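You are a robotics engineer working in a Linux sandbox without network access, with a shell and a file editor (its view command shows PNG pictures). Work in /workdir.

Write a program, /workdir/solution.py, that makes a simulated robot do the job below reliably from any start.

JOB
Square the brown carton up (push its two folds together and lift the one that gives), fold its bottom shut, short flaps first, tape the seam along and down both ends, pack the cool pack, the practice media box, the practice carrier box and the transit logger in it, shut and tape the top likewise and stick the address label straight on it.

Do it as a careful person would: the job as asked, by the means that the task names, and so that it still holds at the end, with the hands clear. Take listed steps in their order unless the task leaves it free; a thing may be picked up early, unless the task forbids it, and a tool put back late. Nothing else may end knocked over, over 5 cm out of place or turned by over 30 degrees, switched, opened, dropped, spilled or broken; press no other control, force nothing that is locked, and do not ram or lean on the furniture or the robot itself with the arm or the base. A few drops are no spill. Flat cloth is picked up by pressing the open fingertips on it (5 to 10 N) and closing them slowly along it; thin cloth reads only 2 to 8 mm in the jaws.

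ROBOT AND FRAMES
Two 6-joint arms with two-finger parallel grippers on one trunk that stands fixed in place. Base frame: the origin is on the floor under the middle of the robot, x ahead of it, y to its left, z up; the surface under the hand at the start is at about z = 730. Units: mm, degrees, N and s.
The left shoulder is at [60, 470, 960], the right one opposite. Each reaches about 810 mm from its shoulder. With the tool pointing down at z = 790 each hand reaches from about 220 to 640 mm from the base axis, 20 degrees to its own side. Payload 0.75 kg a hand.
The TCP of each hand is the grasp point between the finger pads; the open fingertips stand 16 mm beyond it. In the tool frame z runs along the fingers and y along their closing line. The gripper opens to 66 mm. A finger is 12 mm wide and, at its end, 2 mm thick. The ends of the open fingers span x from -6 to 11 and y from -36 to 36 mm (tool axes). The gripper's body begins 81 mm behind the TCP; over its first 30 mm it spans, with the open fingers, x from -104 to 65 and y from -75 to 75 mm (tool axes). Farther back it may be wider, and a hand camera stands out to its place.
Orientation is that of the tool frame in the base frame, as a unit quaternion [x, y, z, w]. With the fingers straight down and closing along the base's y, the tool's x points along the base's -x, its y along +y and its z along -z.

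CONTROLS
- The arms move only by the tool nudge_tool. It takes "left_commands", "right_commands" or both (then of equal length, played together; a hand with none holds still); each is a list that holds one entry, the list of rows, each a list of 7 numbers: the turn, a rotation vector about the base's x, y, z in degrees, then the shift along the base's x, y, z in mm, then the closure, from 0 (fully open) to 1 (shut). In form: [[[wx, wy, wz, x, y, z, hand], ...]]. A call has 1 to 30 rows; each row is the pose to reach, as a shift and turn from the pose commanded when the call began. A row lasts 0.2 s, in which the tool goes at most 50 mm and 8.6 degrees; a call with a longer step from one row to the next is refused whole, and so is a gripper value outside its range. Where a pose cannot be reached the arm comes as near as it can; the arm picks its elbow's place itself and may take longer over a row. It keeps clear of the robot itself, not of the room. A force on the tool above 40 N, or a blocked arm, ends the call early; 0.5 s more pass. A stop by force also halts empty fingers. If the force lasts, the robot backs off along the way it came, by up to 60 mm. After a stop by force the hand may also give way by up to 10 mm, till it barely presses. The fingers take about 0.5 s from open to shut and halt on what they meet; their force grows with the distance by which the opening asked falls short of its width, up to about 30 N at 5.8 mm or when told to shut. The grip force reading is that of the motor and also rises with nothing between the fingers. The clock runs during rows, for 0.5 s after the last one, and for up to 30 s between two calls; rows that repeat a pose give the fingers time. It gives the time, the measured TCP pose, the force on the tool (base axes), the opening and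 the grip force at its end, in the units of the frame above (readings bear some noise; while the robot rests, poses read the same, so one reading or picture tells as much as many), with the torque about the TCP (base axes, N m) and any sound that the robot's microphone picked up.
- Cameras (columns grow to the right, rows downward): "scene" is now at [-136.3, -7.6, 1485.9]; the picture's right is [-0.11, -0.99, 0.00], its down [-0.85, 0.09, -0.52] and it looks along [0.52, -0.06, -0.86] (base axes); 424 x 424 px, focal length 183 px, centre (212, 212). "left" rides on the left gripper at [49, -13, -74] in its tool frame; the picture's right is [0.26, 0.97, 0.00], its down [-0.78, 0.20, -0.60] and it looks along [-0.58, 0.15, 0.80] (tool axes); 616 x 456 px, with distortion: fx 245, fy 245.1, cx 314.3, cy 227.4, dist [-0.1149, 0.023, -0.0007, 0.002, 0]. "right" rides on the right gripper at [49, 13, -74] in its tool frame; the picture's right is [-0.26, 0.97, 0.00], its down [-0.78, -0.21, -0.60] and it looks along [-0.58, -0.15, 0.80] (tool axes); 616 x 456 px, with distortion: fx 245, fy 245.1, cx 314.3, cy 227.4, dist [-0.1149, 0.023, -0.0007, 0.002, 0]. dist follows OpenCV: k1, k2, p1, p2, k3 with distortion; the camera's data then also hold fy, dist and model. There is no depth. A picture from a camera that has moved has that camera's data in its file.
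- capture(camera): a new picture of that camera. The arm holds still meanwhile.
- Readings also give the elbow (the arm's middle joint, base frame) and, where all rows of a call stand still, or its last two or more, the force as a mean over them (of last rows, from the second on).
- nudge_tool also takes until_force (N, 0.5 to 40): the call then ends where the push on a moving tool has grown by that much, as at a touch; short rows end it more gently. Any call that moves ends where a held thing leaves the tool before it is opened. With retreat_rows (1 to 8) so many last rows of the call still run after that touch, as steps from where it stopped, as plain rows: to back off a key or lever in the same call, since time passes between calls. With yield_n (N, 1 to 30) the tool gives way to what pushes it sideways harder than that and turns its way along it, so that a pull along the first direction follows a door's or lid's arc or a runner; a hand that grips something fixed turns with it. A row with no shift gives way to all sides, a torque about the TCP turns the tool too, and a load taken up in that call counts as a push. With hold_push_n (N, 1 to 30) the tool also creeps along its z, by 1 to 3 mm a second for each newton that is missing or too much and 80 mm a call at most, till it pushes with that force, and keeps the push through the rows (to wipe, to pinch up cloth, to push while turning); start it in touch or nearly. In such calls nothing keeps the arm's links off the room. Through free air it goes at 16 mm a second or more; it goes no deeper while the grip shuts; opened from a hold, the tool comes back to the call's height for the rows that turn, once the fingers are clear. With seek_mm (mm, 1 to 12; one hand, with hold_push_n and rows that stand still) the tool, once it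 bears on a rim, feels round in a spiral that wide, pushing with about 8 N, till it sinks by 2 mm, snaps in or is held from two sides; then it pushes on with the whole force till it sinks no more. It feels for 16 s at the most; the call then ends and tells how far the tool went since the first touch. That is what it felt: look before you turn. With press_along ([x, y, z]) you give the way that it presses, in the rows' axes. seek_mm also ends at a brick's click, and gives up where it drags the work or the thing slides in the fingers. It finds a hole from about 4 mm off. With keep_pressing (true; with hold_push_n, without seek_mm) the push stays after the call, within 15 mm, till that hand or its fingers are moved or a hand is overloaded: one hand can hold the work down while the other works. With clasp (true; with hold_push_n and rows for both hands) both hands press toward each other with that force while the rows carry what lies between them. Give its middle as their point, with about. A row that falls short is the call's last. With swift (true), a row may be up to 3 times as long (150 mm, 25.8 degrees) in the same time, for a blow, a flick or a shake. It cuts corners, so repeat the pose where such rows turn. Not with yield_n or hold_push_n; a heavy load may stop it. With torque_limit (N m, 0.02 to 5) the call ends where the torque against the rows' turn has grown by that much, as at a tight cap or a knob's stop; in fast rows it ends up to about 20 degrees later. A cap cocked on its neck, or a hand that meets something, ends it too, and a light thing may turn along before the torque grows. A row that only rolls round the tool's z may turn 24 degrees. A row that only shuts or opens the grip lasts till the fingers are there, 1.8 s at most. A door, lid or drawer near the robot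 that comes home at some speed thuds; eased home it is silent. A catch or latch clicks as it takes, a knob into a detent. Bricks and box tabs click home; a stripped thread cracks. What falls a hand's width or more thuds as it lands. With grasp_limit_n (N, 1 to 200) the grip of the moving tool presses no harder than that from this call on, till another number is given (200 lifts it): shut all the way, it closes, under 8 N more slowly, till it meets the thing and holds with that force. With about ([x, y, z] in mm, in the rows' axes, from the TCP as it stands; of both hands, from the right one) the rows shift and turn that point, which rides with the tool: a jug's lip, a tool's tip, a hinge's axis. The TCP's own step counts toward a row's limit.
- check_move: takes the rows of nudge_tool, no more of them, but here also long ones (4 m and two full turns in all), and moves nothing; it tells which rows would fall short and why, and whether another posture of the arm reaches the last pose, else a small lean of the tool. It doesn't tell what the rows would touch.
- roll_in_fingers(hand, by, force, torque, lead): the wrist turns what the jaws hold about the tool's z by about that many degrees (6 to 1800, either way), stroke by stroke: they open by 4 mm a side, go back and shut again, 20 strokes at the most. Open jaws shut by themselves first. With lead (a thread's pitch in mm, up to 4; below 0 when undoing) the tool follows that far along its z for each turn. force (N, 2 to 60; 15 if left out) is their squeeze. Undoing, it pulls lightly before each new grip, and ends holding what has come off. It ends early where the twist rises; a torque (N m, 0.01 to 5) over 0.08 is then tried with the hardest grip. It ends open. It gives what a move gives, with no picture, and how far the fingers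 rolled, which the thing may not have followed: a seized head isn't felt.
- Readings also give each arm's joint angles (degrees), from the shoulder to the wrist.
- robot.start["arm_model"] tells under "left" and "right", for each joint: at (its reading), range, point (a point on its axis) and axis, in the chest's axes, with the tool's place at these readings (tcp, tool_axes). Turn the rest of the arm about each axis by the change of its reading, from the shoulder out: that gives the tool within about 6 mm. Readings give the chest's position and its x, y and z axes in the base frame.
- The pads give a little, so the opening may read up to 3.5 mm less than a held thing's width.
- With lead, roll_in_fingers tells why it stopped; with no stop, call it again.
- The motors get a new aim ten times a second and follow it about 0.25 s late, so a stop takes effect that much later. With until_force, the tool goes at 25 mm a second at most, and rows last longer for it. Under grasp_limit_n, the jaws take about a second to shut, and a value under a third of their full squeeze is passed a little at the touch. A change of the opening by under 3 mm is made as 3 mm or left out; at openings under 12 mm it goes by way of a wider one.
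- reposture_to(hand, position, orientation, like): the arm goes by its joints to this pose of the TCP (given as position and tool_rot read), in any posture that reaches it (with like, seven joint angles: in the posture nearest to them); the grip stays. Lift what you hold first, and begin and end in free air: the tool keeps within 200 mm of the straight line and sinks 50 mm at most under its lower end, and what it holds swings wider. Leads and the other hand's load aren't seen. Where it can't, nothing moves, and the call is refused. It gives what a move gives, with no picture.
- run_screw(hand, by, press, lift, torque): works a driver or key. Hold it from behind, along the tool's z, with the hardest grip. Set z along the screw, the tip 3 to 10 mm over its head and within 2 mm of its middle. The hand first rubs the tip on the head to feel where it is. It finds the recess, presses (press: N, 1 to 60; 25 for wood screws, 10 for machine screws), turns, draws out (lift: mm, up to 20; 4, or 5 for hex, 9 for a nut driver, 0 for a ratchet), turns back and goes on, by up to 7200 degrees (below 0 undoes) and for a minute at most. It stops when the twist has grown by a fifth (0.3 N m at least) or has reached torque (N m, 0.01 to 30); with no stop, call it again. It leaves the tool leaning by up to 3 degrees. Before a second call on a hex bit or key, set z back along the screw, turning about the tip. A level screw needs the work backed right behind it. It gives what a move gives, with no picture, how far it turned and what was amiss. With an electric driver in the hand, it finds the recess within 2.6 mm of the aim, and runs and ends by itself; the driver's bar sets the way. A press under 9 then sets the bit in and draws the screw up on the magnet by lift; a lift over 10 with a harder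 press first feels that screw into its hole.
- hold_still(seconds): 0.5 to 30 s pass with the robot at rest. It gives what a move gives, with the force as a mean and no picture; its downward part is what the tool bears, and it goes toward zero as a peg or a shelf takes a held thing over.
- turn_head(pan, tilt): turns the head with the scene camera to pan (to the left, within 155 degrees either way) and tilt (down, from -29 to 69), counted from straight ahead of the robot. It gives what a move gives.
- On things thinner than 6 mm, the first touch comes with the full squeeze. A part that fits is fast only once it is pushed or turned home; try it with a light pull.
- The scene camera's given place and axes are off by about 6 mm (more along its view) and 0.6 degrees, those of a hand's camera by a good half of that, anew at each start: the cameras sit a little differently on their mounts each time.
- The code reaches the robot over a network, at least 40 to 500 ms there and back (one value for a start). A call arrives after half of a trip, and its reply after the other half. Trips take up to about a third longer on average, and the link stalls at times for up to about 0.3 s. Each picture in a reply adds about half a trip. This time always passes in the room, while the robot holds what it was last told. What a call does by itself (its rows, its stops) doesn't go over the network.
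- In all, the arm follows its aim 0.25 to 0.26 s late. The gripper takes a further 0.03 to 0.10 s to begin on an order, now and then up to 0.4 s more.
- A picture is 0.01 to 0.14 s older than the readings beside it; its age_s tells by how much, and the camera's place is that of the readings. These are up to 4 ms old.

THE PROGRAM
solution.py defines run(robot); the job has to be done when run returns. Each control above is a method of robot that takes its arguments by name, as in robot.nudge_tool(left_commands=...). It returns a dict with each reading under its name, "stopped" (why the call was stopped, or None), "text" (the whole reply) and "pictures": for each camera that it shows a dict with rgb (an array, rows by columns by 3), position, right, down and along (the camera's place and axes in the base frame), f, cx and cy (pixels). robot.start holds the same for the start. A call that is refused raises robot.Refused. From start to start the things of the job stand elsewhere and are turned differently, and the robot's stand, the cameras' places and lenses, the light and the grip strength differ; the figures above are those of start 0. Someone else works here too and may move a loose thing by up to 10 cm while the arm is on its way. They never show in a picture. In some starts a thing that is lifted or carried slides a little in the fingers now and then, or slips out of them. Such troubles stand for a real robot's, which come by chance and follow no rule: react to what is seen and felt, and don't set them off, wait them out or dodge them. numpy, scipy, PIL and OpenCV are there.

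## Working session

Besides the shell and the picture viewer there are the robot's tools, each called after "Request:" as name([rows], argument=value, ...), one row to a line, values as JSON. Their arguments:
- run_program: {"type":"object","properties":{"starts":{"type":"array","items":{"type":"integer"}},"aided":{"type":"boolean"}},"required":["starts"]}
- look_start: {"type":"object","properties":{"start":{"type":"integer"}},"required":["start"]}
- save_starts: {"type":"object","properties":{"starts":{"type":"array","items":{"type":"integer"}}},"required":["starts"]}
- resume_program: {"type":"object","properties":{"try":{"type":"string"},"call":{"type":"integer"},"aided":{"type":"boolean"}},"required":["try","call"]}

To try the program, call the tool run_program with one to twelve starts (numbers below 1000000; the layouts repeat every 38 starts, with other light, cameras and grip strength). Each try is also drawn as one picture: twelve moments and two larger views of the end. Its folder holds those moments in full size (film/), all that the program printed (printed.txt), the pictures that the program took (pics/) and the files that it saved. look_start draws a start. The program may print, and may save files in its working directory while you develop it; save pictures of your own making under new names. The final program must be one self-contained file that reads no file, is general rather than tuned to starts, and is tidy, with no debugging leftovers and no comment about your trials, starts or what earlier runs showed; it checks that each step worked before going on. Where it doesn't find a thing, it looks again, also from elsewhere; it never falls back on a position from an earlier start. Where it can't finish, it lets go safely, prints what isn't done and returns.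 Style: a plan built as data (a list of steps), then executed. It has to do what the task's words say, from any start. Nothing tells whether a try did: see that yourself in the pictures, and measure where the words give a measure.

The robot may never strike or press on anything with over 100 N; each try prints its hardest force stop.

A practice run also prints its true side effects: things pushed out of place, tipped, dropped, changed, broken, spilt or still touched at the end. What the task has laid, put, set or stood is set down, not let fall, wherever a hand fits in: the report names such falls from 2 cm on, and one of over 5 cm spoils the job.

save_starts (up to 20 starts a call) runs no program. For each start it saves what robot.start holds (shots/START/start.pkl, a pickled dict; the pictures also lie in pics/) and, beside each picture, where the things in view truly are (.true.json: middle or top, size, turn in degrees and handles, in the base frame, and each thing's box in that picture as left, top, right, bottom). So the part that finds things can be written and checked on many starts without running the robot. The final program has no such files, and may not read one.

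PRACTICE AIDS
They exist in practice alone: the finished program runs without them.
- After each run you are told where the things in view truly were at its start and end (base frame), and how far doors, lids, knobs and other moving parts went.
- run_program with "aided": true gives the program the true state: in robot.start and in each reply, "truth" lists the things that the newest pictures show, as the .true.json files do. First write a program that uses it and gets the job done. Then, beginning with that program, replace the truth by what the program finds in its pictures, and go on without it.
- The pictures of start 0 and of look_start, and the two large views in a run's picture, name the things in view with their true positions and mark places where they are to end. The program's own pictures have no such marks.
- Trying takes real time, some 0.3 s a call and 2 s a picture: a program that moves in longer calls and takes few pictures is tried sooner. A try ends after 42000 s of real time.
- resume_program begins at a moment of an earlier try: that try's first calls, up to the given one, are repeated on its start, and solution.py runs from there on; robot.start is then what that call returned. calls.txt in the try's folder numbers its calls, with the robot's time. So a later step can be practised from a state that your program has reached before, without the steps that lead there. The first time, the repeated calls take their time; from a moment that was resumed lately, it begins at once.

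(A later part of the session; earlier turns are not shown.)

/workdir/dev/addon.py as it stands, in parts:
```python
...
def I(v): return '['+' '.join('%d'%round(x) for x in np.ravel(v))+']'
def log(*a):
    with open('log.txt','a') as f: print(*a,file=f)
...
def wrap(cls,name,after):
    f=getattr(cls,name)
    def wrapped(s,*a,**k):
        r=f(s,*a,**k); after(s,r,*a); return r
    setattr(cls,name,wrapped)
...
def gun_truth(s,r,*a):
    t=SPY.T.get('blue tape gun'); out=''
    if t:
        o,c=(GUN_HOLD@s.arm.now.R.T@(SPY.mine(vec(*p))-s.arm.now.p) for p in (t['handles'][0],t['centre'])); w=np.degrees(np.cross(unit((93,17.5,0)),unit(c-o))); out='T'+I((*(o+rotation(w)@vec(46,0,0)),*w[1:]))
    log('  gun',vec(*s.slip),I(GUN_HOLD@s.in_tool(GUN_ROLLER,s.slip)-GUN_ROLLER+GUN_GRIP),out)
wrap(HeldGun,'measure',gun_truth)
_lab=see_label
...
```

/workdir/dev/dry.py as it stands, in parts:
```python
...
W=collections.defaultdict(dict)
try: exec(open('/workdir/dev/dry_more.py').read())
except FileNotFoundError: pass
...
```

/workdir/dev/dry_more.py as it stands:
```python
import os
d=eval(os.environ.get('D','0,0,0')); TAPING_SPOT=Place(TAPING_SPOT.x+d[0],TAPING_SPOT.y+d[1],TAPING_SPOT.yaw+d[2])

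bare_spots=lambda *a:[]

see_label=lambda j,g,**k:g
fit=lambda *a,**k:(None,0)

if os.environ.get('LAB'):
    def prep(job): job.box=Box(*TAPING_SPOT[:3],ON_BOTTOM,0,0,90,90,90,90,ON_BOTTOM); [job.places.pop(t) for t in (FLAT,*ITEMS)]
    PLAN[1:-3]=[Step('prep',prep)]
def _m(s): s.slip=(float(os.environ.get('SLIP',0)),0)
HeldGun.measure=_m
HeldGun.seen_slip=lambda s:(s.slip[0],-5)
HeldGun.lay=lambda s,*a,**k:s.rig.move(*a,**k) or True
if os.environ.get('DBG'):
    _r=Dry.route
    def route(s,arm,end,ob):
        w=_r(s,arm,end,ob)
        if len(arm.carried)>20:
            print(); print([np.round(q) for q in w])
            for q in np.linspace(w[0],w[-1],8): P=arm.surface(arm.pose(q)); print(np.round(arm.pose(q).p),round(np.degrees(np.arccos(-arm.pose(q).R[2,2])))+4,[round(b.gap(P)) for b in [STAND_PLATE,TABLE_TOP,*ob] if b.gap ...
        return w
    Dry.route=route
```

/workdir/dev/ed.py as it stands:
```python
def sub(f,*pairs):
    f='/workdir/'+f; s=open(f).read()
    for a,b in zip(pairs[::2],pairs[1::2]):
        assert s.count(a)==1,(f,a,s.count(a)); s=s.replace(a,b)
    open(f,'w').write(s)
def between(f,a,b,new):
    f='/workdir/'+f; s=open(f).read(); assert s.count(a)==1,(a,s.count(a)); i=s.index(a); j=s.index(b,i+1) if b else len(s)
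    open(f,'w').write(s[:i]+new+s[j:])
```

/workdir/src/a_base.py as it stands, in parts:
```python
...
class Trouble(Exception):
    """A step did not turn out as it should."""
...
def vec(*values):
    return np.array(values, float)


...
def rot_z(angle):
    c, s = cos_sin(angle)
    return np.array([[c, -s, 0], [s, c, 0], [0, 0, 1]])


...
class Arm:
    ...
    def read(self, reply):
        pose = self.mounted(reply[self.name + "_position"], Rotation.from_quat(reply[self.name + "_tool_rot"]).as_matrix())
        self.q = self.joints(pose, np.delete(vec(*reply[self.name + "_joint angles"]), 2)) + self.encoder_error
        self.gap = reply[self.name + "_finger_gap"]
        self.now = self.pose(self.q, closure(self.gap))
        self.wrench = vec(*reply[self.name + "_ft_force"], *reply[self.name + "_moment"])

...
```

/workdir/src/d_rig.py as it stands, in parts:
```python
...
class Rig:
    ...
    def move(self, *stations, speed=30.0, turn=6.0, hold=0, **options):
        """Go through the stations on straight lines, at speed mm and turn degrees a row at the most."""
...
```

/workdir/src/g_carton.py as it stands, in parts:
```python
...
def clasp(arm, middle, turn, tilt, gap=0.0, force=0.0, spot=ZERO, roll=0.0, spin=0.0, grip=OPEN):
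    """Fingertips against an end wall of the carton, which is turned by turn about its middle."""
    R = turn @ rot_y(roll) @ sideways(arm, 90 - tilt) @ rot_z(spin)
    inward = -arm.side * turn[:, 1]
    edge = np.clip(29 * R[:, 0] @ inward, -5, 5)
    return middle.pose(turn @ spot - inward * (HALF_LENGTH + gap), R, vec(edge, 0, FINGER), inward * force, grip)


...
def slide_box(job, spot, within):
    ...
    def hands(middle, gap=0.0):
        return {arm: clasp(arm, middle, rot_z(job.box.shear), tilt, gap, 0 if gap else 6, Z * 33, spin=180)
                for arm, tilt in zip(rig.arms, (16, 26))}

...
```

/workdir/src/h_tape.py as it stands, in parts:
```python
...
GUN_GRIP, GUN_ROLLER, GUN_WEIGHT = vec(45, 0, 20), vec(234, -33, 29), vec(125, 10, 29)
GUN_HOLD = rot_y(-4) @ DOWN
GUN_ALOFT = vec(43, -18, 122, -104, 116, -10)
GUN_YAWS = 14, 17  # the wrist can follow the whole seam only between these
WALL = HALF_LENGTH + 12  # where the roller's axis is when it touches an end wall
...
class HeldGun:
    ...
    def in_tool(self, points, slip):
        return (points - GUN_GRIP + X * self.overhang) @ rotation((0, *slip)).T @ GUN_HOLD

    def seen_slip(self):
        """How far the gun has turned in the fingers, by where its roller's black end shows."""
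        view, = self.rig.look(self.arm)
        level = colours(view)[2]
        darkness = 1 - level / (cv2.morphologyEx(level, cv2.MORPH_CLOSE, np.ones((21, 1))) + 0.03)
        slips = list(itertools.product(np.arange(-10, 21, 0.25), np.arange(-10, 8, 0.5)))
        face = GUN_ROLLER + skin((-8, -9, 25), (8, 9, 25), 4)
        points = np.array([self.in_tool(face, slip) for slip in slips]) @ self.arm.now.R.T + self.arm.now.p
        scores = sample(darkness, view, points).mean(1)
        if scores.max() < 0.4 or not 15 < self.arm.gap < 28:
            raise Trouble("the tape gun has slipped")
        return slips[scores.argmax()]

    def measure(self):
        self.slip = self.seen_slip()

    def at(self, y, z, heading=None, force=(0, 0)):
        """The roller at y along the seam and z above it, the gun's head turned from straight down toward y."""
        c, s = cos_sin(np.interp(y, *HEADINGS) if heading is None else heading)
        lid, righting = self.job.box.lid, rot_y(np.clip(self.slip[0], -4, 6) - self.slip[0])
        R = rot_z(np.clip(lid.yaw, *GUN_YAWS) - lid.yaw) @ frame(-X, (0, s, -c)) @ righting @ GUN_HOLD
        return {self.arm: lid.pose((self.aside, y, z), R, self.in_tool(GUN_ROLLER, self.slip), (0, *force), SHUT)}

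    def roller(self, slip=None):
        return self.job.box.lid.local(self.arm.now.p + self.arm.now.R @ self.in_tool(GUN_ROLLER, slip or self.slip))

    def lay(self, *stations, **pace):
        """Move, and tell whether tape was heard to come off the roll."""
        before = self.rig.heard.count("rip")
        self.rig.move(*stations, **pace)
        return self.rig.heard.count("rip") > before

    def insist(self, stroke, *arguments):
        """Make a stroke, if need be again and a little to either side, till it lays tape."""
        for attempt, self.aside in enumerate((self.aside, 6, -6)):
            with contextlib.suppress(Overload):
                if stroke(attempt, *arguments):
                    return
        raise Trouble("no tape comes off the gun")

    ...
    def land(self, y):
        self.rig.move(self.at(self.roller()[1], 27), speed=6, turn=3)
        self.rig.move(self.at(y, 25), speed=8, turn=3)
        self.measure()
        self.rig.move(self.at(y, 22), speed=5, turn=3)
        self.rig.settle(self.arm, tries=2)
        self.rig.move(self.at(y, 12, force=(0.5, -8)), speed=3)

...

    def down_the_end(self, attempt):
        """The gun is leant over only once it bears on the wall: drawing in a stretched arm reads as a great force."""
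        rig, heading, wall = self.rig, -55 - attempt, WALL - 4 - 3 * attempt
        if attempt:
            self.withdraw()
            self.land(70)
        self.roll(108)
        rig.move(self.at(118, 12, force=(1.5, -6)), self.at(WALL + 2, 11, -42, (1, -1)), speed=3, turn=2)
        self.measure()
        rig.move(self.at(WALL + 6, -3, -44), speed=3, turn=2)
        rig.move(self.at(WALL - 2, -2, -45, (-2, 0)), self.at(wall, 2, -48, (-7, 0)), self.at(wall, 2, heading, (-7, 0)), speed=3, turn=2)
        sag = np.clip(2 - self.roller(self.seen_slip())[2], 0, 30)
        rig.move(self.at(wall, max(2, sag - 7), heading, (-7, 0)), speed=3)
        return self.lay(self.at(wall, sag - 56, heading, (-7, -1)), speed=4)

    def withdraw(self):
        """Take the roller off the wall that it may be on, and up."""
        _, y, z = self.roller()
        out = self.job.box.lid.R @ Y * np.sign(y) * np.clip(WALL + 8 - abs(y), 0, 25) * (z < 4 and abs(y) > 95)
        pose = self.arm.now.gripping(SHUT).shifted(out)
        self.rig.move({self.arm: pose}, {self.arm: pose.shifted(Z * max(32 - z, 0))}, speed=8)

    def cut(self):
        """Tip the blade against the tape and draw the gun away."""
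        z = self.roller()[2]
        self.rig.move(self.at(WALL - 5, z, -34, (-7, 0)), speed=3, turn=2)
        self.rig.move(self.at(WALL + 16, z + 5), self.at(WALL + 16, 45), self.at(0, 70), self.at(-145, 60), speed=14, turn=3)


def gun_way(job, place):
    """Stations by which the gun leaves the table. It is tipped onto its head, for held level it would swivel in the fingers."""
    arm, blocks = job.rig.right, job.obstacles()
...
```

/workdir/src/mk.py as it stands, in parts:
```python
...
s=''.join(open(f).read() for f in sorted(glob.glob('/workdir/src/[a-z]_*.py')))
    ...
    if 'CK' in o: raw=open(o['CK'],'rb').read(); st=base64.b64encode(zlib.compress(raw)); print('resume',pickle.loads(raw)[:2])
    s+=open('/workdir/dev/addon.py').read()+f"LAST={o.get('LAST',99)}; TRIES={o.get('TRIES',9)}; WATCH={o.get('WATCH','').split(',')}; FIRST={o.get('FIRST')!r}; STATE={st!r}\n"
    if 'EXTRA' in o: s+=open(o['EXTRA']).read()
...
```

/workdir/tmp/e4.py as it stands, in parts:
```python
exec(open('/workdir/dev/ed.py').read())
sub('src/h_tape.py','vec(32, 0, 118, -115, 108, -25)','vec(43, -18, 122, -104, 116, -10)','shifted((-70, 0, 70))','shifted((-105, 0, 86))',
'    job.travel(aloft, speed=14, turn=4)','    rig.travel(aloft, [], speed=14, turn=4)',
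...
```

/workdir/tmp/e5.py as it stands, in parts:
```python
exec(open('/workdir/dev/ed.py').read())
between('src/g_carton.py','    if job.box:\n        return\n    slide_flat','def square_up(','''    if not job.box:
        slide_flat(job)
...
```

```bash
cd /workdir && cat > tmp/e6.py <<'E'
exec(open('/workdir/dev/ed.py').read())
sub('src/h_tape.py','np.arange(-10, 21, 0.25), np.arange(-10, 8, 0.5)','np.arange(-9, 21, 0.25), np.arange(-11, 6, 0.5)',
'''        if scores.max() < 0.4 or not 15 < self.arm.gap < 28:
            raise Trouble("the tape gun has slipped")
        return slips[scores.argmax()]

    def measure(self):
        self.slip = self.seen_slip()
''','''        hidden = scores.max() < 0.55
        if hidden and self.slip[0] > 4 or not 15 < self.arm.gap < 28:
            raise Trouble("the tape gun has slipped")
        return (BEHIND_THE_ROLL, self.slip[1]) if hidden else slips[scores.argmax()]

    def measure(self, rolling=False):
        """A roller that bears on the card does not skid: following it sideways past upright would only tip the gun over."""
        pitch, twist = self.seen_slip()
        self.slip = np.clip(pitch, min(self.slip[0], -1), max(self.slip[0], 2)) if rolling else pitch, twist
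''','''            self.measure()
            _, felt, z''','''            self.measure(rolling=True)
            _, felt, z''','(self.aside, 6, -6)','(self.aside, -4, 4)',
'GUN_YAWS = 14, 17','BEHIND_THE_ROLL = -8  # a slip at which the hand\'s camera loses sight of the roller\nGUN_YAWS = 14, 17')
between('src/h_tape.py','    def down_the_end(self','    def cut(self)','''    def down_the_end(self, attempt):
        """Just below the corner the roller is drawn against the wall till the gun is seen to give in the fingers."""
        if attempt:
            self.withdraw()
            self.land(70)
        self.roll(108)
        self.rig.move(self.at(118, 12, force=(1.5, -6)), self.at(WALL + 2, 9, -42, (1, -1)), speed=3, turn=2)
        self.measure()
        z, push = -14, 1
        self.rig.move(self.at(WALL + 6, z, -45), speed=4, turn=2)
        height = self.roller()[2]
        for _ in range(6):
            z, push = z + np.clip(-9 - height, -8, 4), push + 1.5
            self.rig.move(self.at(WALL - 2, z, -49, (-push, 0)), speed=3, turn=2)
            slip = self.seen_slip()
            _, y, height = self.roller(slip)
            if height > 2:
                return False
            if slip[1] < self.slip[1] - 2.2 - attempt:
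                break
        stroke = (self.at(WALL - 2, z - height - depth, -54, (-push - 1, -1)) for depth in (28, 56))
        return self.lay(*stroke, speed=4, turn=1.5) and self.roller(self.seen_slip())[2] < -42

    def withdraw(self):
        """Take the roller off the wall that it may be on, and up."""
        _, y, z = self.roller()
        if z < 10 and abs(y) > 100:
            y = np.sign(y) * (WALL + 10)
        self.rig.move(self.at(y, z), self.at(y, max(z, 32)), speed=6, turn=2)

''')
sub('src/h_tape.py','_, y, height = self.roller(slip)','height = self.roller(slip)[2]')
sub('src/g_carton.py','''        return {arm: clasp(arm, middle, rot_z(job.box.shear), tilt, gap, 0 if gap else 6, Z * 33, spin=180)
                for arm, tilt in zip(rig.arms, (16, 26))}''','''        relief = np.clip(3 * (job.box.yaw - 18), 0, 45)  # keeps the left wrist off its stops
        return {arm: clasp(arm, middle, rot_z(job.box.shear), tilt, gap, 0 if gap else 6, Z * (33 - roll / 2), roll, 180)
                for arm, tilt, roll in zip(rig.arms, (16, 26), (relief, 0))}''')
sub('dev/dry_more.py','def _m(s):','def _m(s,**k):')
sub('dev/addon.py',"wrap(HeldGun,'measure',gun_truth)","wrap(HeldGun,'seen_slip',gun_truth)","log('  gun',vec(*s.slip),I(GUN_HOLD@s.in_tool(GUN_ROLLER,s.slip)","log('  gun',vec(*r),I(GUN_HOLD@s.in_tool(GUN_ROLLER,r)")
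E
python3 tmp/e6.py; SLIP=0 python3 dev/dry.py "[0,4,13,18]" 1: | grep -vE "^(pick|buckle|slide_flat|stand_up|fold_|set_down|move_aside|take_|put_back|turn_|spread)|elbow|level"; python3 src/mk.py dev TRIES=3 WATCH=down_the_end,square_up,stick_label; rm -rf runs/097_*/pics runs/098_start{5,9,10,11,12,15}/pics
```

```text
0 920; 4 940; 13 939; 18 891; 
slide_box:191 r tape 0:2 13:2 18:2 n3
slide_box:192 r tape 0:2 13:2 18:2 n3
inspect:229 r address 18:3 n1
```

Request:
run_program(starts=[4,9,11,13,14,15,16,17], aided=true)

```text
start 4: the program ran to its end; ended at 256 s after 202 calls; force stops 2, the hardest at 42 N; side effects: none; picture: runs/100_start4/film.png
truly, at the start (base frame, mm): brown carton middle [361.0, -67.0, 732.0], turned -65.0 degrees; cool pack middle [531.0, 209.0, 742.0], turned 166.0 degrees; brown carton inside top [320.0, -85.0, 808.0], turned -65.0 degrees; practice media box middle [310.0, 238.0, 749.0], turned -97.0 degrees; practice carrier box middle [313.0, 119.0, 743.0], turned -5.0 degrees; transit logger middle [442.0, 319.0, 739.0], turned 2.0 degrees; address label middle [398.0, -625.0, 806.0], turned -56.0 degrees; brown carton back wall middle [423.0, -203.0, 741.0], turned to 178.0 degrees (shut 90.0, open 0.0); brown carton back bottom flap middle [343.0, -240.0, 741.0], turned to 0.0 degrees (shut 90.0, open 0.0); brown carton back top flap middle [504.0, -166.0, 741.0], turned to 0.0 degrees (shut 90.0, open 0.0); brown carton front bottom flap middle [280.0, -104.0, 732.0], turned to 0.0 degrees (shut 90.0, open 0.0); brown carton left wall middle [346.0, -35.0, 738.0], turned to 2.0 degrees (shut 90.0, open 0.0); brown carton left top flap middle [423.0, 1.0, 738.0], turned to 0.0 degrees (shut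 90.0, open 0.0); brown carton left bottom flap middle [269.0, -70.0, 738.0], turned to 0.0 degrees (shut 90.0, open 0.0); brown carton front top flap middle [442.0, -30.0, 732.0], turned to 0.0 degrees (shut 90.0, open 0.0); blue tape gun middle [455.0, -434.0, 759.0], turned 0.0 degrees
truly, at the end (base frame, mm): cool pack middle [438.0, 327.0, 742.0], turned 178.0 degrees; brown carton inside top [359.0, 193.0, 808.0], turned -93.0 degrees; practice media box middle [312.0, 337.0, 749.0], turned 1.0 degrees; practice carrier box middle [556.0, 314.0, 743.0], turned 91.0 degrees; transit logger middle [436.0, 423.0, 739.0], turned -28.0 degrees; address label middle [398.0, -625.0, 806.0], turned -56.0 degrees; blue tape gun middle [455.0, -434.0, 759.0], turned 0.0 degrees; brown carton left bottom flap middle [320.0, 234.0, 760.0], turned to 0.3 degrees (shut 90.0, open 0.0); label feeder middle [420.0, -610.0, 767.0], turned -56.0 degrees; brown carton left wall middle [405.0, 230.0, 760.0], turned to 18.9 degrees (shut 90.0, open 0.0); brown carton left top flap middle [490.0, 226.0, 760.0], turned to 0.0 degrees (shut 90.0, open 0.0); brown carton front bottom flap middle [314.0, 195.0, 732.0], turned to 0.4 degrees (shut 90.0, open 0.0); brown carton front top flap middle [492.0, 187.0, 733.0], turned to 1.2 degrees (shut 90.0, open 0.0); brown carton back bottom flap middle [308.0, 53.0, 784.0], turned to 0.0 degrees (shut 90.0, open 0.0); brown carton back wall middle [397.0, 49.0, 784.0], turned to 161.1 degrees (shut 90.0, open 0.0); brown carton back top flap middle [486.0, 45.0, 784.0], turned to 0.0 degrees (shut 90.0, open 0.0)
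truly, parts that move: brown carton back wall turns from 90 (shut) to 0 (open) degrees: 178 at the start, 98.9 to 178 on the way, 161.1 at the end; brown carton back bottom flap turns from 90 (shut) to 0 (open) degrees: 0 at the start, 0 to 0 on the way, 0 at the end; brown carton back top flap turns from 90 (shut) to 0 (open) degrees: 0 at the start, 0 to 0 on the way, 0 at the end; brown carton front bottom flap turns from 90 (shut) to 0 (open) degrees: 0 at the start, 0 to 0.4 on the way, 0.4 at the end; brown carton left wall turns from 90 (shut) to 0 (open) degrees: 2 at the start, 2 to 81.1 on the way, 18.9 at the end; brown carton left top flap turns from 90 (shut) to 0 (open) degrees: 0 at the start, 0 to 0 on the way, 0 at the end; brown carton left bottom flap turns from 90 (shut) to 0 (open) degrees: 0 at the start, 0 to 0.3 on the way, 0.3 at the end; brown carton front top flap turns from 90 (shut) to 0 (open) degrees: 0 at the start, 0 to 1.3 on the way, 1.2 at the end
square it up: the carton sprang back out of square
square it up: stopped in row 6 (left hand): the force on the tool passed its limit at 42 N
square it up: stopped in row 7 (left hand): the force on the tool passed its limit at 41 N
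GAVE UP at 2

start 9: the program ran to its end; ended at 274 s after 179 calls; force stops 2, the hardest at 40 N; side effects: none; picture: runs/100_start9/film.png
truly, at the start (base frame, mm): brown carton middle [435.0, -31.0, 732.0], turned -120.0 degrees; cool pack middle [320.0, 210.0, 742.0], turned -83.0 degrees; brown carton inside top [396.0, -8.0, 808.0], turned -120.0 degrees; practice media box middle [487.0, 405.0, 749.0], turned -81.0 degrees; practice carrier box middle [431.0, 213.0, 743.0], turned -57.0 degrees; transit logger middle [633.0, 275.0, 739.0], turned -65.0 degrees; address label middle [419.0, -577.0, 806.0], turned -114.0 degrees; brown carton back bottom flap middle [283.0, -116.0, 741.0], turned to 0.0 degrees (shut 90.0, open 0.0); brown carton back wall middle [360.0, -160.0, 741.0], turned to 178.0 degrees (shut 90.0, open 0.0); brown carton back top flap middle [437.0, -205.0, 741.0], turned to 0.0 degrees (shut 90.0, open 0.0); brown carton front bottom flap middle [358.0, 14.0, 732.0], turned to 0.0 degrees (shut 90.0, open 0.0); brown carton left bottom flap middle [379.0, 42.0, 738.0], turned to 0.0 degrees (shut 90.0, open 0.0); brown carton left wall middle [453.0, 0.0, 738.0], turned to 2.0 degrees (shut 90.0, open 0.0); brown carton front top flap middle [512.0, -75.0, 732.0], turned to 0.0 degrees (shut 90.0, open 0.0); brown carton left top flap middle [526.0, -43.0, 738.0], turned to 0.0 degrees (shut 90.0, open 0.0); blue tape gun middle [473.0, -366.0, 759.0], turned 24.0 degrees
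truly, at the end (base frame, mm): brown carton middle [419.0, 254.0, 732.0], turned -98.0 degrees; cool pack middle [531.0, 377.0, 742.0], turned -10.0 degrees; brown carton inside top [375.0, 260.0, 808.0], turned -98.0 degrees; practice media box middle [499.0, 459.0, 749.0], turned -97.0 degrees; practice carrier box middle [352.0, 412.0, 743.0], turned -15.0 degrees; transit logger middle [633.0, 275.0, 739.0], turned -65.0 degrees; address label middle [419.0, -577.0, 806.0], turned -114.0 degrees; brown carton left bottom flap middle [340.0, 304.0, 756.0], turned to 0.4 degrees (shut 90.0, open 0.0); brown carton left wall middle [424.0, 292.0, 756.0], turned to 16.2 degrees (shut 90.0, open 0.0); label feeder middle [443.0, -588.0, 767.0], turned -114.0 degrees; brown carton front bottom flap middle [331.0, 267.0, 732.0], turned to 0.4 degrees (shut 90.0, open 0.0); brown carton left top flap middle [508.0, 280.0, 756.0], turned to 0.1 degrees (shut 90.0, open 0.0); blue tape gun middle [473.0, -366.0, 759.0], turned 24.0 degrees; brown carton back bottom flap middle [311.0, 124.0, 777.0], turned to 0.0 degrees (shut 90.0, open 0.0); brown carton front top flap middle [507.0, 242.0, 732.0], turned to 0.1 degrees (shut 90.0, open 0.0); brown carton back wall middle [399.0, 112.0, 777.0], turned to 163.8 degrees (shut 90.0, open 0.0)
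truly, parts that move: brown carton back bottom flap turns from 90 (shut) to 0 (open) degrees: 0 at the start, 0 to 0 on the way, 0 at the end; brown carton back wall turns from 90 (shut) to 0 (open) degrees: 178 at the start, 105.9 to 178 on the way, 163.8 at the end; brown carton back top flap turns from 90 (shut) to 0 (open) degrees: 0 at the start, 0 to 0 on the way, 0 at the end; brown carton front bottom flap turns from 90 (shut) to 0 (open) degrees: 0 at the start, 0 to 0.4 on the way, 0.4 at the end; brown carton left bottom flap turns from 90 (shut) to 0 (open) degrees: 0 at the start, 0 to 0.4 on the way, 0.4 at the end; brown carton left wall turns from 90 (shut) to 0 (open) degrees: 2 at the start, 2 to 74.1 on the way, 16.2 at the end; brown carton front top flap turns from 90 (shut) to 0 (open) degrees: 0 at the start, 0 to 0.1 on the way, 0.1 at the end; brown carton left top flap turns from 90 (shut) to 0 (open) degrees: 0 at the start, 0 to 0.1 on the way, 0.1 at the end
square it up: the carton sprang back out of square
square it up: stopped in row 7 (left hand): the force on the tool passed its limit at 40 N
square it up: stopped in row 8 (left hand): the force on the tool passed its limit at 40 N
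GAVE UP at 2

start 11: the program ran to its end; ended at 1246 s after 785 calls; force stops 0; side effects: course label is still touched; picture: runs/100_start11/film.png
truly, at the start (base frame, mm): brown carton middle [478.0, 42.0, 732.0], turned -100.0 degrees; cool pack middle [552.0, 251.0, 742.0], turned -129.0 degrees; brown carton inside top [434.0, 50.0, 808.0], turned -100.0 degrees; practice media box middle [282.0, 371.0, 749.0], turned 99.0 degrees; practice carrier box middle [327.0, 278.0, 743.0], turned -9.0 degrees; transit logger middle [401.0, 369.0, 739.0], turned -120.0 degrees; address label middle [375.0, -485.0, 806.0], turned -90.0 degrees; brown carton back bottom flap middle [364.0, -90.0, 741.0], turned to 0.0 degrees (shut 90.0, open 0.0); brown carton back wall middle [452.0, -106.0, 741.0], turned to 178.0 degrees (shut 90.0, open 0.0); brown carton front bottom flap middle [391.0, 57.0, 732.0], turned to 0.0 degrees (shut 90.0, open 0.0); brown carton left bottom flap middle [401.0, 91.0, 738.0], turned to 0.0 degrees (shut 90.0, open 0.0); brown carton back top flap middle [539.0, -121.0, 741.0], turned to 0.0 degrees (shut 90.0, open 0.0); brown carton left wall middle [484.0, 76.0, 738.0], turned to 2.0 degrees (shut 90.0, open 0.0); brown carton front top flap middle [565.0, 26.0, 732.0], turned to 0.0 degrees (shut 90.0, open 0.0); brown carton left top flap middle [568.0, 61.0, 738.0], turned to 0.0 degrees (shut 90.0, open 0.0); blue tape gun middle [444.0, -341.0, 759.0], turned 10.0 degrees
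truly, at the end (base frame, mm): brown carton middle [478.0, -105.0, 782.0], turned -74.0 degrees; address label middle [356.0, -445.0, 938.0], turned -78.0 degrees; label feeder middle [401.0, -485.0, 767.0], turned -90.0 degrees; blue tape gun middle [449.0, -340.0, 759.0], turned 8.0 degrees; brown carton right top flap middle [424.0, -197.0, 829.0], turned to 89.8 degrees (shut 90.0, open 0.0); brown carton right wall middle [434.0, -234.0, 782.0], turned to 90.0 degrees (shut 90.0, open 0.0); brown carton back top flap middle [367.0, -136.0, 833.0], turned to 90.1 degrees (shut 90.0, open 0.0); brown carton back wall middle [330.0, -146.0, 782.0], turned to 90.0 degrees (shut 90.0, open 0.0); brown carton front top flap middle [442.0, -116.0, 833.0], turned to 90.1 degrees (shut 90.0, open 0.0); brown carton left wall middle [374.0, -18.0, 782.0], turned to 90.0 degrees (shut 90.0, open 0.0); brown carton left top flap middle [384.0, -55.0, 829.0], turned to 89.8 degrees (shut 90.0, open 0.0)
truly, parts that move: brown carton back bottom flap turns from 90 (shut) to 0 (open) degrees: 0 at the start, 0 to 90.3 on the way, 90 at the end; brown carton back wall turns from 90 (shut) to 0 (open) degrees: 178 at the start, 45 to 178 on the way, 90 at the end; brown carton front bottom flap turns from 90 (shut) to 0 (open) degrees: 0 at the start, 0 to 90.3 on the way, 90 at the end; brown carton left bottom flap turns from 90 (shut) to 0 (open) degrees: 0 at the start, 0 to 109 on the way, 89.7 at the end; brown carton back top flap turns from 90 (shut) to 0 (open) degrees: 0 at the start, -30.2 to 90.3 on the way, 90.1 at the end; brown carton left wall turns from 90 (shut) to 0 (open) degrees: 2 at the start, 2 to 135 on the way, 90 at the end; brown carton front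 top flap turns from 90 (shut) to 0 (open) degrees: 0 at the start, -42.4 to 90.3 on the way, 90.1 at the end; brown carton left top flap turns from 90 (shut) to 0 (open) degrees: 0 at the start, 0 to 109 on the way, 89.8 at the end
stick the address label on: the address label is not on the carton
stick the address label on: the address label is not on the carton
stick the address label on: the address label is not on the carton
GAVE UP at 18

start 13: the program ran to its end; ended at 269 s after 185 calls; force stops 1, the hardest at 40 N; side effects: none; picture: runs/100_start13/film.png
truly, at the start (base frame, mm): brown carton middle [370.0, 35.0, 732.0], turned -90.0 degrees; cool pack middle [318.0, 259.0, 742.0], turned 113.0 degrees; brown carton inside top [325.0, 35.0, 808.0], turned -90.0 degrees; practice media box middle [284.0, 453.0, 749.0], turned -33.0 degrees; practice carrier box middle [514.0, 202.0, 743.0], turned -33.0 degrees; transit logger middle [403.0, 440.0, 739.0], turned 143.0 degrees; address label middle [325.0, -485.0, 806.0], turned -90.0 degrees; brown carton left wall middle [370.0, 70.0, 738.0], turned to 2.0 degrees (shut 90.0, open 0.0); brown carton back wall middle [370.0, -115.0, 741.0], turned to 178.0 degrees (shut 90.0, open 0.0); brown carton front bottom flap middle [281.0, 35.0, 732.0], turned to 0.0 degrees (shut 90.0, open 0.0); brown carton left bottom flap middle [285.0, 70.0, 738.0], turned to 0.0 degrees (shut 90.0, open 0.0); brown carton back bottom flap middle [281.0, -115.0, 741.0], turned to 0.0 degrees (shut 90.0, open 0.0); brown carton front top flap middle [459.0, 35.0, 732.0], turned to 0.0 degrees (shut 90.0, open 0.0); brown carton left top flap middle [455.0, 70.0, 738.0], turned to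 0.0 degrees (shut 90.0, open 0.0); brown carton back top flap middle [459.0, -115.0, 741.0], turned to 0.0 degrees (shut 90.0, open 0.0); blue tape gun middle [394.0, -341.0, 759.0], turned 10.0 degrees
truly, at the end (base frame, mm): brown carton middle [412.0, 329.0, 732.0], turned -104.0 degrees; cool pack middle [601.0, 408.0, 742.0], turned -105.0 degrees; brown carton inside top [369.0, 340.0, 808.0], turned -104.0 degrees; practice media box middle [277.0, 495.0, 749.0], turned -4.0 degrees; practice carrier box middle [536.0, 466.0, 743.0], turned 91.0 degrees; transit logger middle [392.0, 473.0, 739.0], turned 158.0 degrees; address label middle [325.0, -485.0, 806.0], turned -90.0 degrees; label feeder middle [351.0, -485.0, 767.0], turned -90.0 degrees; brown carton left bottom flap middle [340.0, 388.0, 758.0], turned to -0.0 degrees (shut 90.0, open 0.0); brown carton left wall middle [422.0, 367.0, 758.0], turned to 17.1 degrees (shut 90.0, open 0.0); brown carton front bottom flap middle [326.0, 351.0, 732.0], turned to 0.5 degrees (shut 90.0, open 0.0); brown carton back bottom flap middle [291.0, 212.0, 780.0], turned to 0.0 degrees (shut 90.0, open 0.0); brown carton back wall middle [377.0, 190.0, 780.0], turned to 162.9 degrees (shut 90.0, open 0.0); brown carton left top flap middle [504.0, 346.0, 757.0], turned to 0.6 degrees (shut 90.0, open 0.0); blue tape gun middle [394.0, -341.0, 759.0], turned 10.0 degrees; brown carton front top flap middle [498.0, 307.0, 732.0], turned to 0.0 degrees (shut 90.0, open 0.0)
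truly, parts that move: brown carton left wall turns from 90 (shut) to 0 (open) degrees: 2 at the start, 2 to 72.4 on the way, 17.1 at the end; brown carton back wall turns from 90 (shut) to 0 (open) degrees: 178 at the start, 107.6 to 178 on the way, 162.9 at the end; brown carton front bottom flap turns from 90 (shut) to 0 (open) degrees: 0 at the start, 0 to 0.5 on the way, 0.5 at the end; brown carton left bottom flap turns from 90 (shut) to 0 (open) degrees: 0 at the start, 0 to 0 on the way, -0 at the end; brown carton back bottom flap turns from 90 (shut) to 0 (open) degrees: 0 at the start, 0 to 0 on the way, 0 at the end; brown carton front top flap turns from 90 (shut) to 0 (open) degrees: 0 at the start, 0 to 0 on the way, 0 at the end; brown carton left top flap turns from 90 (shut) to 0 (open) degrees: 0 at the start, 0 to 0.6 on the way, 0.6 at the end; brown carton back top flap turns from 90 (shut) to 0 (open) degrees: 0 at the start, 0 to 0 on the way, 0 at the end
square it up: the carton sprang back out of square
square it up: the carton sprang back out of square
square it up: stopped in row 7 (left hand): the force on the tool passed its limit at 40 N
GAVE UP at 2

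start 14: the program ran to its end; ended at 1676 s after 1050 calls; force stops 0; side effects: course label is still touched; picture: runs/100_start14/film.png
truly, at the start (base frame, mm): brown carton middle [463.0, -82.0, 732.0], turned -86.0 degrees; cool pack middle [310.0, 312.0, 742.0], turned -128.0 degrees; brown carton inside top [418.0, -85.0, 808.0], turned -86.0 degrees; practice media box middle [458.0, 332.0, 749.0], turned -142.0 degrees; practice carrier box middle [512.0, 125.0, 743.0], turned -79.0 degrees; transit logger middle [331.0, 84.0, 739.0], turned 100.0 degrees; address label middle [426.0, -641.0, 806.0], turned -54.0 degrees; brown carton front bottom flap middle [374.0, -88.0, 732.0], turned to 0.0 degrees (shut 90.0, open 0.0); brown carton left bottom flap middle [376.0, -52.0, 738.0], turned to 0.0 degrees (shut 90.0, open 0.0); brown carton back bottom flap middle [384.0, -237.0, 741.0], turned to 0.0 degrees (shut 90.0, open 0.0); brown carton left wall middle [461.0, -47.0, 738.0], turned to 2.0 degrees (shut 90.0, open 0.0); brown carton back wall middle [473.0, -231.0, 741.0], turned to 178.0 degrees (shut 90.0, open 0.0); brown carton left top flap middle [545.0, -41.0, 738.0], turned to 0.0 degrees (shut 90.0, open 0.0); brown carton front top flap middle [552.0, -76.0, 732.0], turned to 0.0 degrees (shut 90.0, open 0.0); brown carton back top flap middle [561.0, -226.0, 741.0], turned to 0.0 degrees (shut 90.0, open 0.0); blue tape gun middle [437.0, -417.0, 759.0], turned 10.0 degrees
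truly, at the end (base frame, mm): brown carton middle [481.0, -94.0, 782.0], turned -74.0 degrees; address label middle [361.0, -441.0, 941.0], turned -72.0 degrees; blue tape gun middle [444.0, -421.0, 759.0], turned 8.0 degrees; label feeder middle [447.0, -626.0, 767.0], turned -54.0 degrees; brown carton right top flap middle [427.0, -188.0, 829.0], turned to 89.9 degrees (shut 90.0, open 0.0); brown carton right wall middle [438.0, -225.0, 782.0], turned to 88.5 degrees (shut 90.0, open 0.0); brown carton back top flap middle [371.0, -129.0, 833.0], turned to 90.1 degrees (shut 90.0, open 0.0); brown carton back wall middle [334.0, -140.0, 782.0], turned to 91.5 degrees (shut 90.0, open 0.0); brown carton front top flap middle [444.0, -105.0, 833.0], turned to 90.2 degrees (shut 90.0, open 0.0); brown carton left wall middle [377.0, -10.0, 782.0], turned to 88.5 degrees (shut 90.0, open 0.0); brown carton left top flap middle [388.0, -46.0, 829.0], turned to 89.9 degrees (shut 90.0, open 0.0)
truly, parts that move: brown carton front bottom flap turns from 90 (shut) to 0 (open) degrees: 0 at the start, 0 to 90.3 on the way, 90 at the end; brown carton left bottom flap turns from 90 (shut) to 0 (open) degrees: 0 at the start, 0 to 108.1 on the way, 89.7 at the end; brown carton back bottom flap turns from 90 (shut) to 0 (open) degrees: 0 at the start, 0 to 90.3 on the way, 90 at the end; brown carton left wall turns from 90 (shut) to 0 (open) degrees: 2 at the start, 2 to 135 on the way, 88.5 at the end; brown carton back wall turns from 90 (shut) to 0 (open) degrees: 178 at the start, 45 to 178 on the way, 91.5 at the end; brown carton left top flap turns from 90 (shut) to 0 (open) degrees: 0 at the start, -0.7 to 108.7 on the way, 89.9 at the end; brown carton front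 top flap turns from 90 (shut) to 0 (open) degrees: 0 at the start, -43.1 to 90.3 on the way, 90.2 at the end; brown carton back top flap turns from 90 (shut) to 0 (open) degrees: 0 at the start, -31.1 to 90.3 on the way, 90.1 at the end
square it up: the carton sprang back out of square
tape the bottom: no tape comes off the gun
stick the address label on: the address label is not on the carton
stick the address label on: the address label is not on the carton
stick the address label on: the address label is not on the carton
GAVE UP at 18

start 15: the program ran to its end; ended at 1402 s after 1009 calls; force stops 0; side effects: course label is still touched; picture: runs/100_start15/film.png
truly, at the start (base frame, mm): brown carton middle [470.0, -11.0, 732.0], turned -105.0 degrees; cool pack middle [563.0, 246.0, 742.0], turned 115.0 degrees; brown carton inside top [427.0, 1.0, 808.0], turned -105.0 degrees; practice media box middle [370.0, 288.0, 749.0], turned -113.0 degrees; practice carrier box middle [413.0, 179.0, 743.0], turned -146.0 degrees; transit logger middle [265.0, 219.0, 739.0], turned 67.0 degrees; address label middle [375.0, -535.0, 806.0], turned -90.0 degrees; brown carton back bottom flap middle [346.0, -133.0, 741.0], turned to 0.0 degrees (shut 90.0, open 0.0); brown carton back wall middle [432.0, -156.0, 741.0], turned to 178.0 degrees (shut 90.0, open 0.0); brown carton front bottom flap middle [385.0, 12.0, 732.0], turned to 0.0 degrees (shut 90.0, open 0.0); brown carton left bottom flap middle [397.0, 45.0, 738.0], turned to 0.0 degrees (shut 90.0, open 0.0); brown carton left wall middle [479.0, 23.0, 738.0], turned to 2.0 degrees (shut 90.0, open 0.0); brown carton back top flap middle [518.0, -178.0, 741.0], turned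 to 0.0 degrees (shut 90.0, open 0.0); brown carton front top flap middle [556.0, -34.0, 732.0], turned to 0.0 degrees (shut 90.0, open 0.0); brown carton left top flap middle [561.0, 1.0, 738.0], turned to 0.0 degrees (shut 90.0, open 0.0); blue tape gun middle [444.0, -391.0, 759.0], turned 10.0 degrees
truly, at the end (base frame, mm): brown carton middle [482.0, -95.0, 782.0], turned -73.0 degrees; address label middle [362.0, -442.0, 938.0], turned -76.0 degrees; label feeder middle [401.0, -535.0, 767.0], turned -90.0 degrees; blue tape gun middle [452.0, -392.0, 759.0], turned 9.0 degrees; brown carton right top flap middle [430.0, -190.0, 829.0], turned to 89.9 degrees (shut 90.0, open 0.0); brown carton right wall middle [442.0, -227.0, 782.0], turned to 88.0 degrees (shut 90.0, open 0.0); brown carton back top flap middle [373.0, -133.0, 833.0], turned to 90.2 degrees (shut 90.0, open 0.0); brown carton back wall middle [336.0, -145.0, 782.0], turned to 92.0 degrees (shut 90.0, open 0.0); brown carton front top flap middle [445.0, -106.0, 833.0], turned to 90.2 degrees (shut 90.0, open 0.0); brown carton left wall middle [376.0, -13.0, 782.0], turned to 88.0 degrees (shut 90.0, open 0.0); brown carton left top flap middle [389.0, -49.0, 829.0], turned to 89.9 degrees (shut 90.0, open 0.0)
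truly, parts that move: brown carton back bottom flap turns from 90 (shut) to 0 (open) degrees: 0 at the start, 0 to 90.3 on the way, 90 at the end; brown carton back wall turns from 90 (shut) to 0 (open) degrees: 178 at the start, 45 to 178 on the way, 92 at the end; brown carton front bottom flap turns from 90 (shut) to 0 (open) degrees: 0 at the start, 0 to 90.3 on the way, 90 at the end; brown carton left bottom flap turns from 90 (shut) to 0 (open) degrees: 0 at the start, 0 to 108.6 on the way, 89.7 at the end; brown carton left wall turns from 90 (shut) to 0 (open) degrees: 2 at the start, 2 to 135 on the way, 88 at the end; brown carton back top flap turns from 90 (shut) to 0 (open) degrees: 0 at the start, -29.8 to 90.3 on the way, 90.2 at the end; brown carton front top flap turns from 90 (shut) to 0 (open) degrees: 0 at the start, -42.2 to 90.3 on the way, 90.2 at the end; brown carton left top flap turns from 90 (shut) to 0 (open) degrees: 0 at the start, -1.7 to 109.7 on the way, 89.9 at the end
open the flat carton: stopped in row 5 (left hand): the held thing left the tool
pack the transit logger: stopped in row 4 (left hand): the held thing left the tool
tape the top: no tape comes off the gun
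stick the address label on: the address label is not on the carton
stick the address label on: the address label is not on the carton
stick the address label on: the address label is not on the carton
GAVE UP at 18

start 16: the program ran to its end; ended at 187 s after 142 calls; force stops 3, the hardest at 41 N; side effects: none; picture: runs/100_start16/film.png
truly, at the start (base frame, mm): brown carton middle [370.0, -65.0, 732.0], turned -90.0 degrees; cool pack middle [404.0, 352.0, 742.0], turned 96.0 degrees; brown carton inside top [325.0, -65.0, 808.0], turned -90.0 degrees; practice media box middle [285.0, 332.0, 749.0], turned -175.0 degrees; practice carrier box middle [471.0, 323.0, 743.0], turned -92.0 degrees; transit logger middle [493.0, 140.0, 739.0], turned 63.0 degrees; address label middle [325.0, -585.0, 806.0], turned -90.0 degrees; brown carton back wall middle [370.0, -215.0, 741.0], turned to 178.0 degrees (shut 90.0, open 0.0); brown carton back top flap middle [459.0, -215.0, 741.0], turned to 0.0 degrees (shut 90.0, open 0.0); brown carton back bottom flap middle [281.0, -215.0, 741.0], turned to 0.0 degrees (shut 90.0, open 0.0); brown carton left wall middle [370.0, -30.0, 738.0], turned to 2.0 degrees (shut 90.0, open 0.0); brown carton front top flap middle [459.0, -65.0, 732.0], turned to 0.0 degrees (shut 90.0, open 0.0); brown carton front bottom flap middle [281.0, -65.0, 732.0], turned to 0.0 degrees (shut 90.0, open 0.0); brown carton left top flap middle [455.0, -30.0, 738.0], turned to 0.0 degrees (shut 90.0, open 0.0); brown carton left bottom flap middle [285.0, -30.0, 738.0], turned to 0.0 degrees (shut 90.0, open 0.0); blue tape gun middle [394.0, -441.0, 759.0], turned 10.0 degrees
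truly, at the end (base frame, mm): brown carton middle [396.0, -34.0, 732.0], turned -91.0 degrees; cool pack middle [404.0, 352.0, 742.0], turned 96.0 degrees; brown carton inside top [352.0, -33.0, 808.0], turned -91.0 degrees; practice media box middle [285.0, 332.0, 749.0], turned -175.0 degrees; practice carrier box middle [471.0, 323.0, 743.0], turned -92.0 degrees; transit logger middle [574.0, 342.0, 739.0], turned 88.0 degrees; address label middle [325.0, -585.0, 806.0], turned -90.0 degrees; blue tape gun middle [394.0, -441.0, 759.0], turned 10.0 degrees; label feeder middle [351.0, -585.0, 767.0], turned -90.0 degrees; brown carton right wall middle [393.0, -217.0, 750.0], turned to 13.8 degrees (shut 90.0, open 0.0); brown carton right bottom flap middle [308.0, -215.0, 750.0], turned to 0.0 degrees (shut 90.0, open 0.0); brown carton back wall middle [393.0, -179.0, 771.0], turned to 166.2 degrees (shut 90.0, open 0.0); brown carton back bottom flap middle [305.0, -178.0, 771.0], turned to 0.0 degrees (shut 90.0, open 0.0); brown carton right top flap middle [477.0, -219.0, 750.0], turned to 0.0 degrees (shut 90.0, open 0.0); brown carton back top flap middle [482.0, -181.0, 771.0], turned to 0.0 degrees (shut 90.0, open 0.0); brown carton left wall middle [397.0, 4.0, 753.0], turned to 13.8 degrees (shut 90.0, open 0.0)
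truly, parts that move: brown carton back wall turns from 90 (shut) to 0 (open) degrees: 178 at the start, 132.9 to 178 on the way, 166.2 at the end; brown carton back top flap turns from 90 (shut) to 0 (open) degrees: 0 at the start, 0 to 0 on the way, 0 at the end; brown carton back bottom flap turns from 90 (shut) to 0 (open) degrees: 0 at the start, 0 to 0 on the way, 0 at the end; brown carton left wall turns from 90 (shut) to 0 (open) degrees: 2 at the start, 2 to 47.1 on the way, 13.8 at the end; brown carton front top flap turns from 90 (shut) to 0 (open) degrees: 0 at the start, 0 to 0.2 on the way, 0.2 at the end; brown carton front bottom flap turns from 90 (shut) to 0 (open) degrees: 0 at the start, 0 to 0.6 on the way, 0.6 at the end; brown carton left top flap turns from 90 (shut) to 0 (open) degrees: 0 at the start, 0 to 0 on the way, 0 at the end; brown carton left bottom flap turns from 90 (shut) to 0 (open) degrees: 0 at the start, 0 to 0 on the way, 0 at the end
square it up: stopped in row 7 (left hand): the force on the tool passed its limit at 40 N
square it up: stopped in row 7 (left hand): the force on the tool passed its limit at 41 N
square it up: stopped in row 7 (left hand): the force on the tool passed its limit at 40 N
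GAVE UP at 2

start 17: the program ran to its end; ended at 1150 s after 678 calls; force stops 1, the hardest at 40 N; side effects: none; picture: runs/100_start17/film.png
truly, at the start (base frame, mm): brown carton middle [389.0, -73.0, 732.0], turned -81.0 degrees; cool pack middle [428.0, 172.0, 742.0], turned 39.0 degrees; brown carton inside top [345.0, -80.0, 808.0], turned -81.0 degrees; practice media box middle [403.0, 315.0, 749.0], turned 99.0 degrees; practice carrier box middle [548.0, 163.0, 743.0], turned 98.0 degrees; transit logger middle [291.0, 179.0, 739.0], turned -119.0 degrees; address label middle [357.0, -603.0, 806.0], turned -87.0 degrees; brown carton front bottom flap middle [301.0, -87.0, 732.0], turned to 0.0 degrees (shut 90.0, open 0.0); brown carton back bottom flap middle [324.0, -235.0, 741.0], turned to 0.0 degrees (shut 90.0, open 0.0); brown carton left bottom flap middle [299.0, -52.0, 738.0], turned to 0.0 degrees (shut 90.0, open 0.0); brown carton back wall middle [412.0, -221.0, 741.0], turned to 178.0 degrees (shut 90.0, open 0.0); brown carton left wall middle [383.0, -38.0, 738.0], turned to 2.0 degrees (shut 90.0, open 0.0); brown carton left top flap middle [467.0, -25.0, 738.0], turned to 0.0 degrees (shut 90.0, open 0.0); brown carton front top flap middle [477.0, -59.0, 732.0], turned to 0.0 degrees (shut 90.0, open 0.0); brown carton back top flap middle [500.0, -207.0, 741.0], turned to 0.0 degrees (shut 90.0, open 0.0); blue tape gun middle [491.0, -424.0, 759.0], turned 5.0 degrees
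truly, at the end (base frame, mm): brown carton middle [343.0, -139.0, 856.0], turned -70.0 degrees; cool pack middle [326.0, 293.0, 742.0], turned -89.0 degrees; brown carton inside top [415.0, -112.0, 901.0], turned -70.0 degrees; practice media box middle [423.0, 290.0, 749.0], turned 95.0 degrees; practice carrier box middle [547.0, 304.0, 743.0], turned 90.0 degrees; transit logger middle [476.0, 238.0, 739.0], turned 49.0 degrees; address label middle [357.0, -603.0, 806.0], turned -87.0 degrees; brown carton right wall middle [455.0, -219.0, 856.0], turned to 87.6 degrees (shut 90.0, open 0.0); brown carton right bottom flap middle [443.0, -183.0, 903.0], turned to 90.0 degrees (shut 90.0, open 0.0); brown carton left wall middle [377.0, -10.0, 856.0], turned to 87.6 degrees (shut 90.0, open 0.0); brown carton left bottom flap middle [389.0, -46.0, 903.0], turned to 90.0 degrees (shut 90.0, open 0.0); brown carton back bottom flap middle [453.0, -104.0, 907.0], turned to 90.3 degrees (shut 90.0, open 0.0); brown carton right top flap middle [454.0, -219.0, 772.0], turned to -0.0 degrees (shut 90.0, open 0.0); brown carton left top flap middle [377.0, -10.0, 772.0], turned to 0.0 degrees (shut 90.0, open 0.0); brown carton front bottom flap middle [378.0, -125.0, 907.0], turned to 90.2 degrees (shut 90.0, open 0.0); brown carton back wall middle [489.0, -91.0, 856.0], turned to 92.4 degrees (shut 90.0, open 0.0)
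truly, parts that move: brown carton front bottom flap turns from 90 (shut) to 0 (open) degrees: 0 at the start, -1.2 to 90.3 on the way, 90.2 at the end; brown carton back bottom flap turns from 90 (shut) to 0 (open) degrees: 0 at the start, -1.3 to 90.3 on the way, 90.3 at the end; brown carton left bottom flap turns from 90 (shut) to 0 (open) degrees: 0 at the start, 0 to 108.8 on the way, 90 at the end; brown carton back wall turns from 90 (shut) to 0 (open) degrees: 178 at the start, 45 to 178 on the way, 92.4 at the end; brown carton left wall turns from 90 (shut) to 0 (open) degrees: 2 at the start, 2 to 135 on the way, 87.6 at the end; brown carton left top flap turns from 90 (shut) to 0 (open) degrees: 0 at the start, 0 to 0 on the way, 0 at the end; brown carton front top flap turns from 90 (shut) to 0 (open) degrees: 0 at the start, -2.1 to 1.3 on the way, 0.3 at the end; brown carton back top flap turns from 90 (shut) to 0 (open) degrees: 0 at the start, 0 to 7.1 on the way, 0.9 at the end
tape the bottom: no tape comes off the gun
tape the bottom: no tape comes off the gun
tape the bottom: the tape gun has slipped
GAVE UP at 7
```

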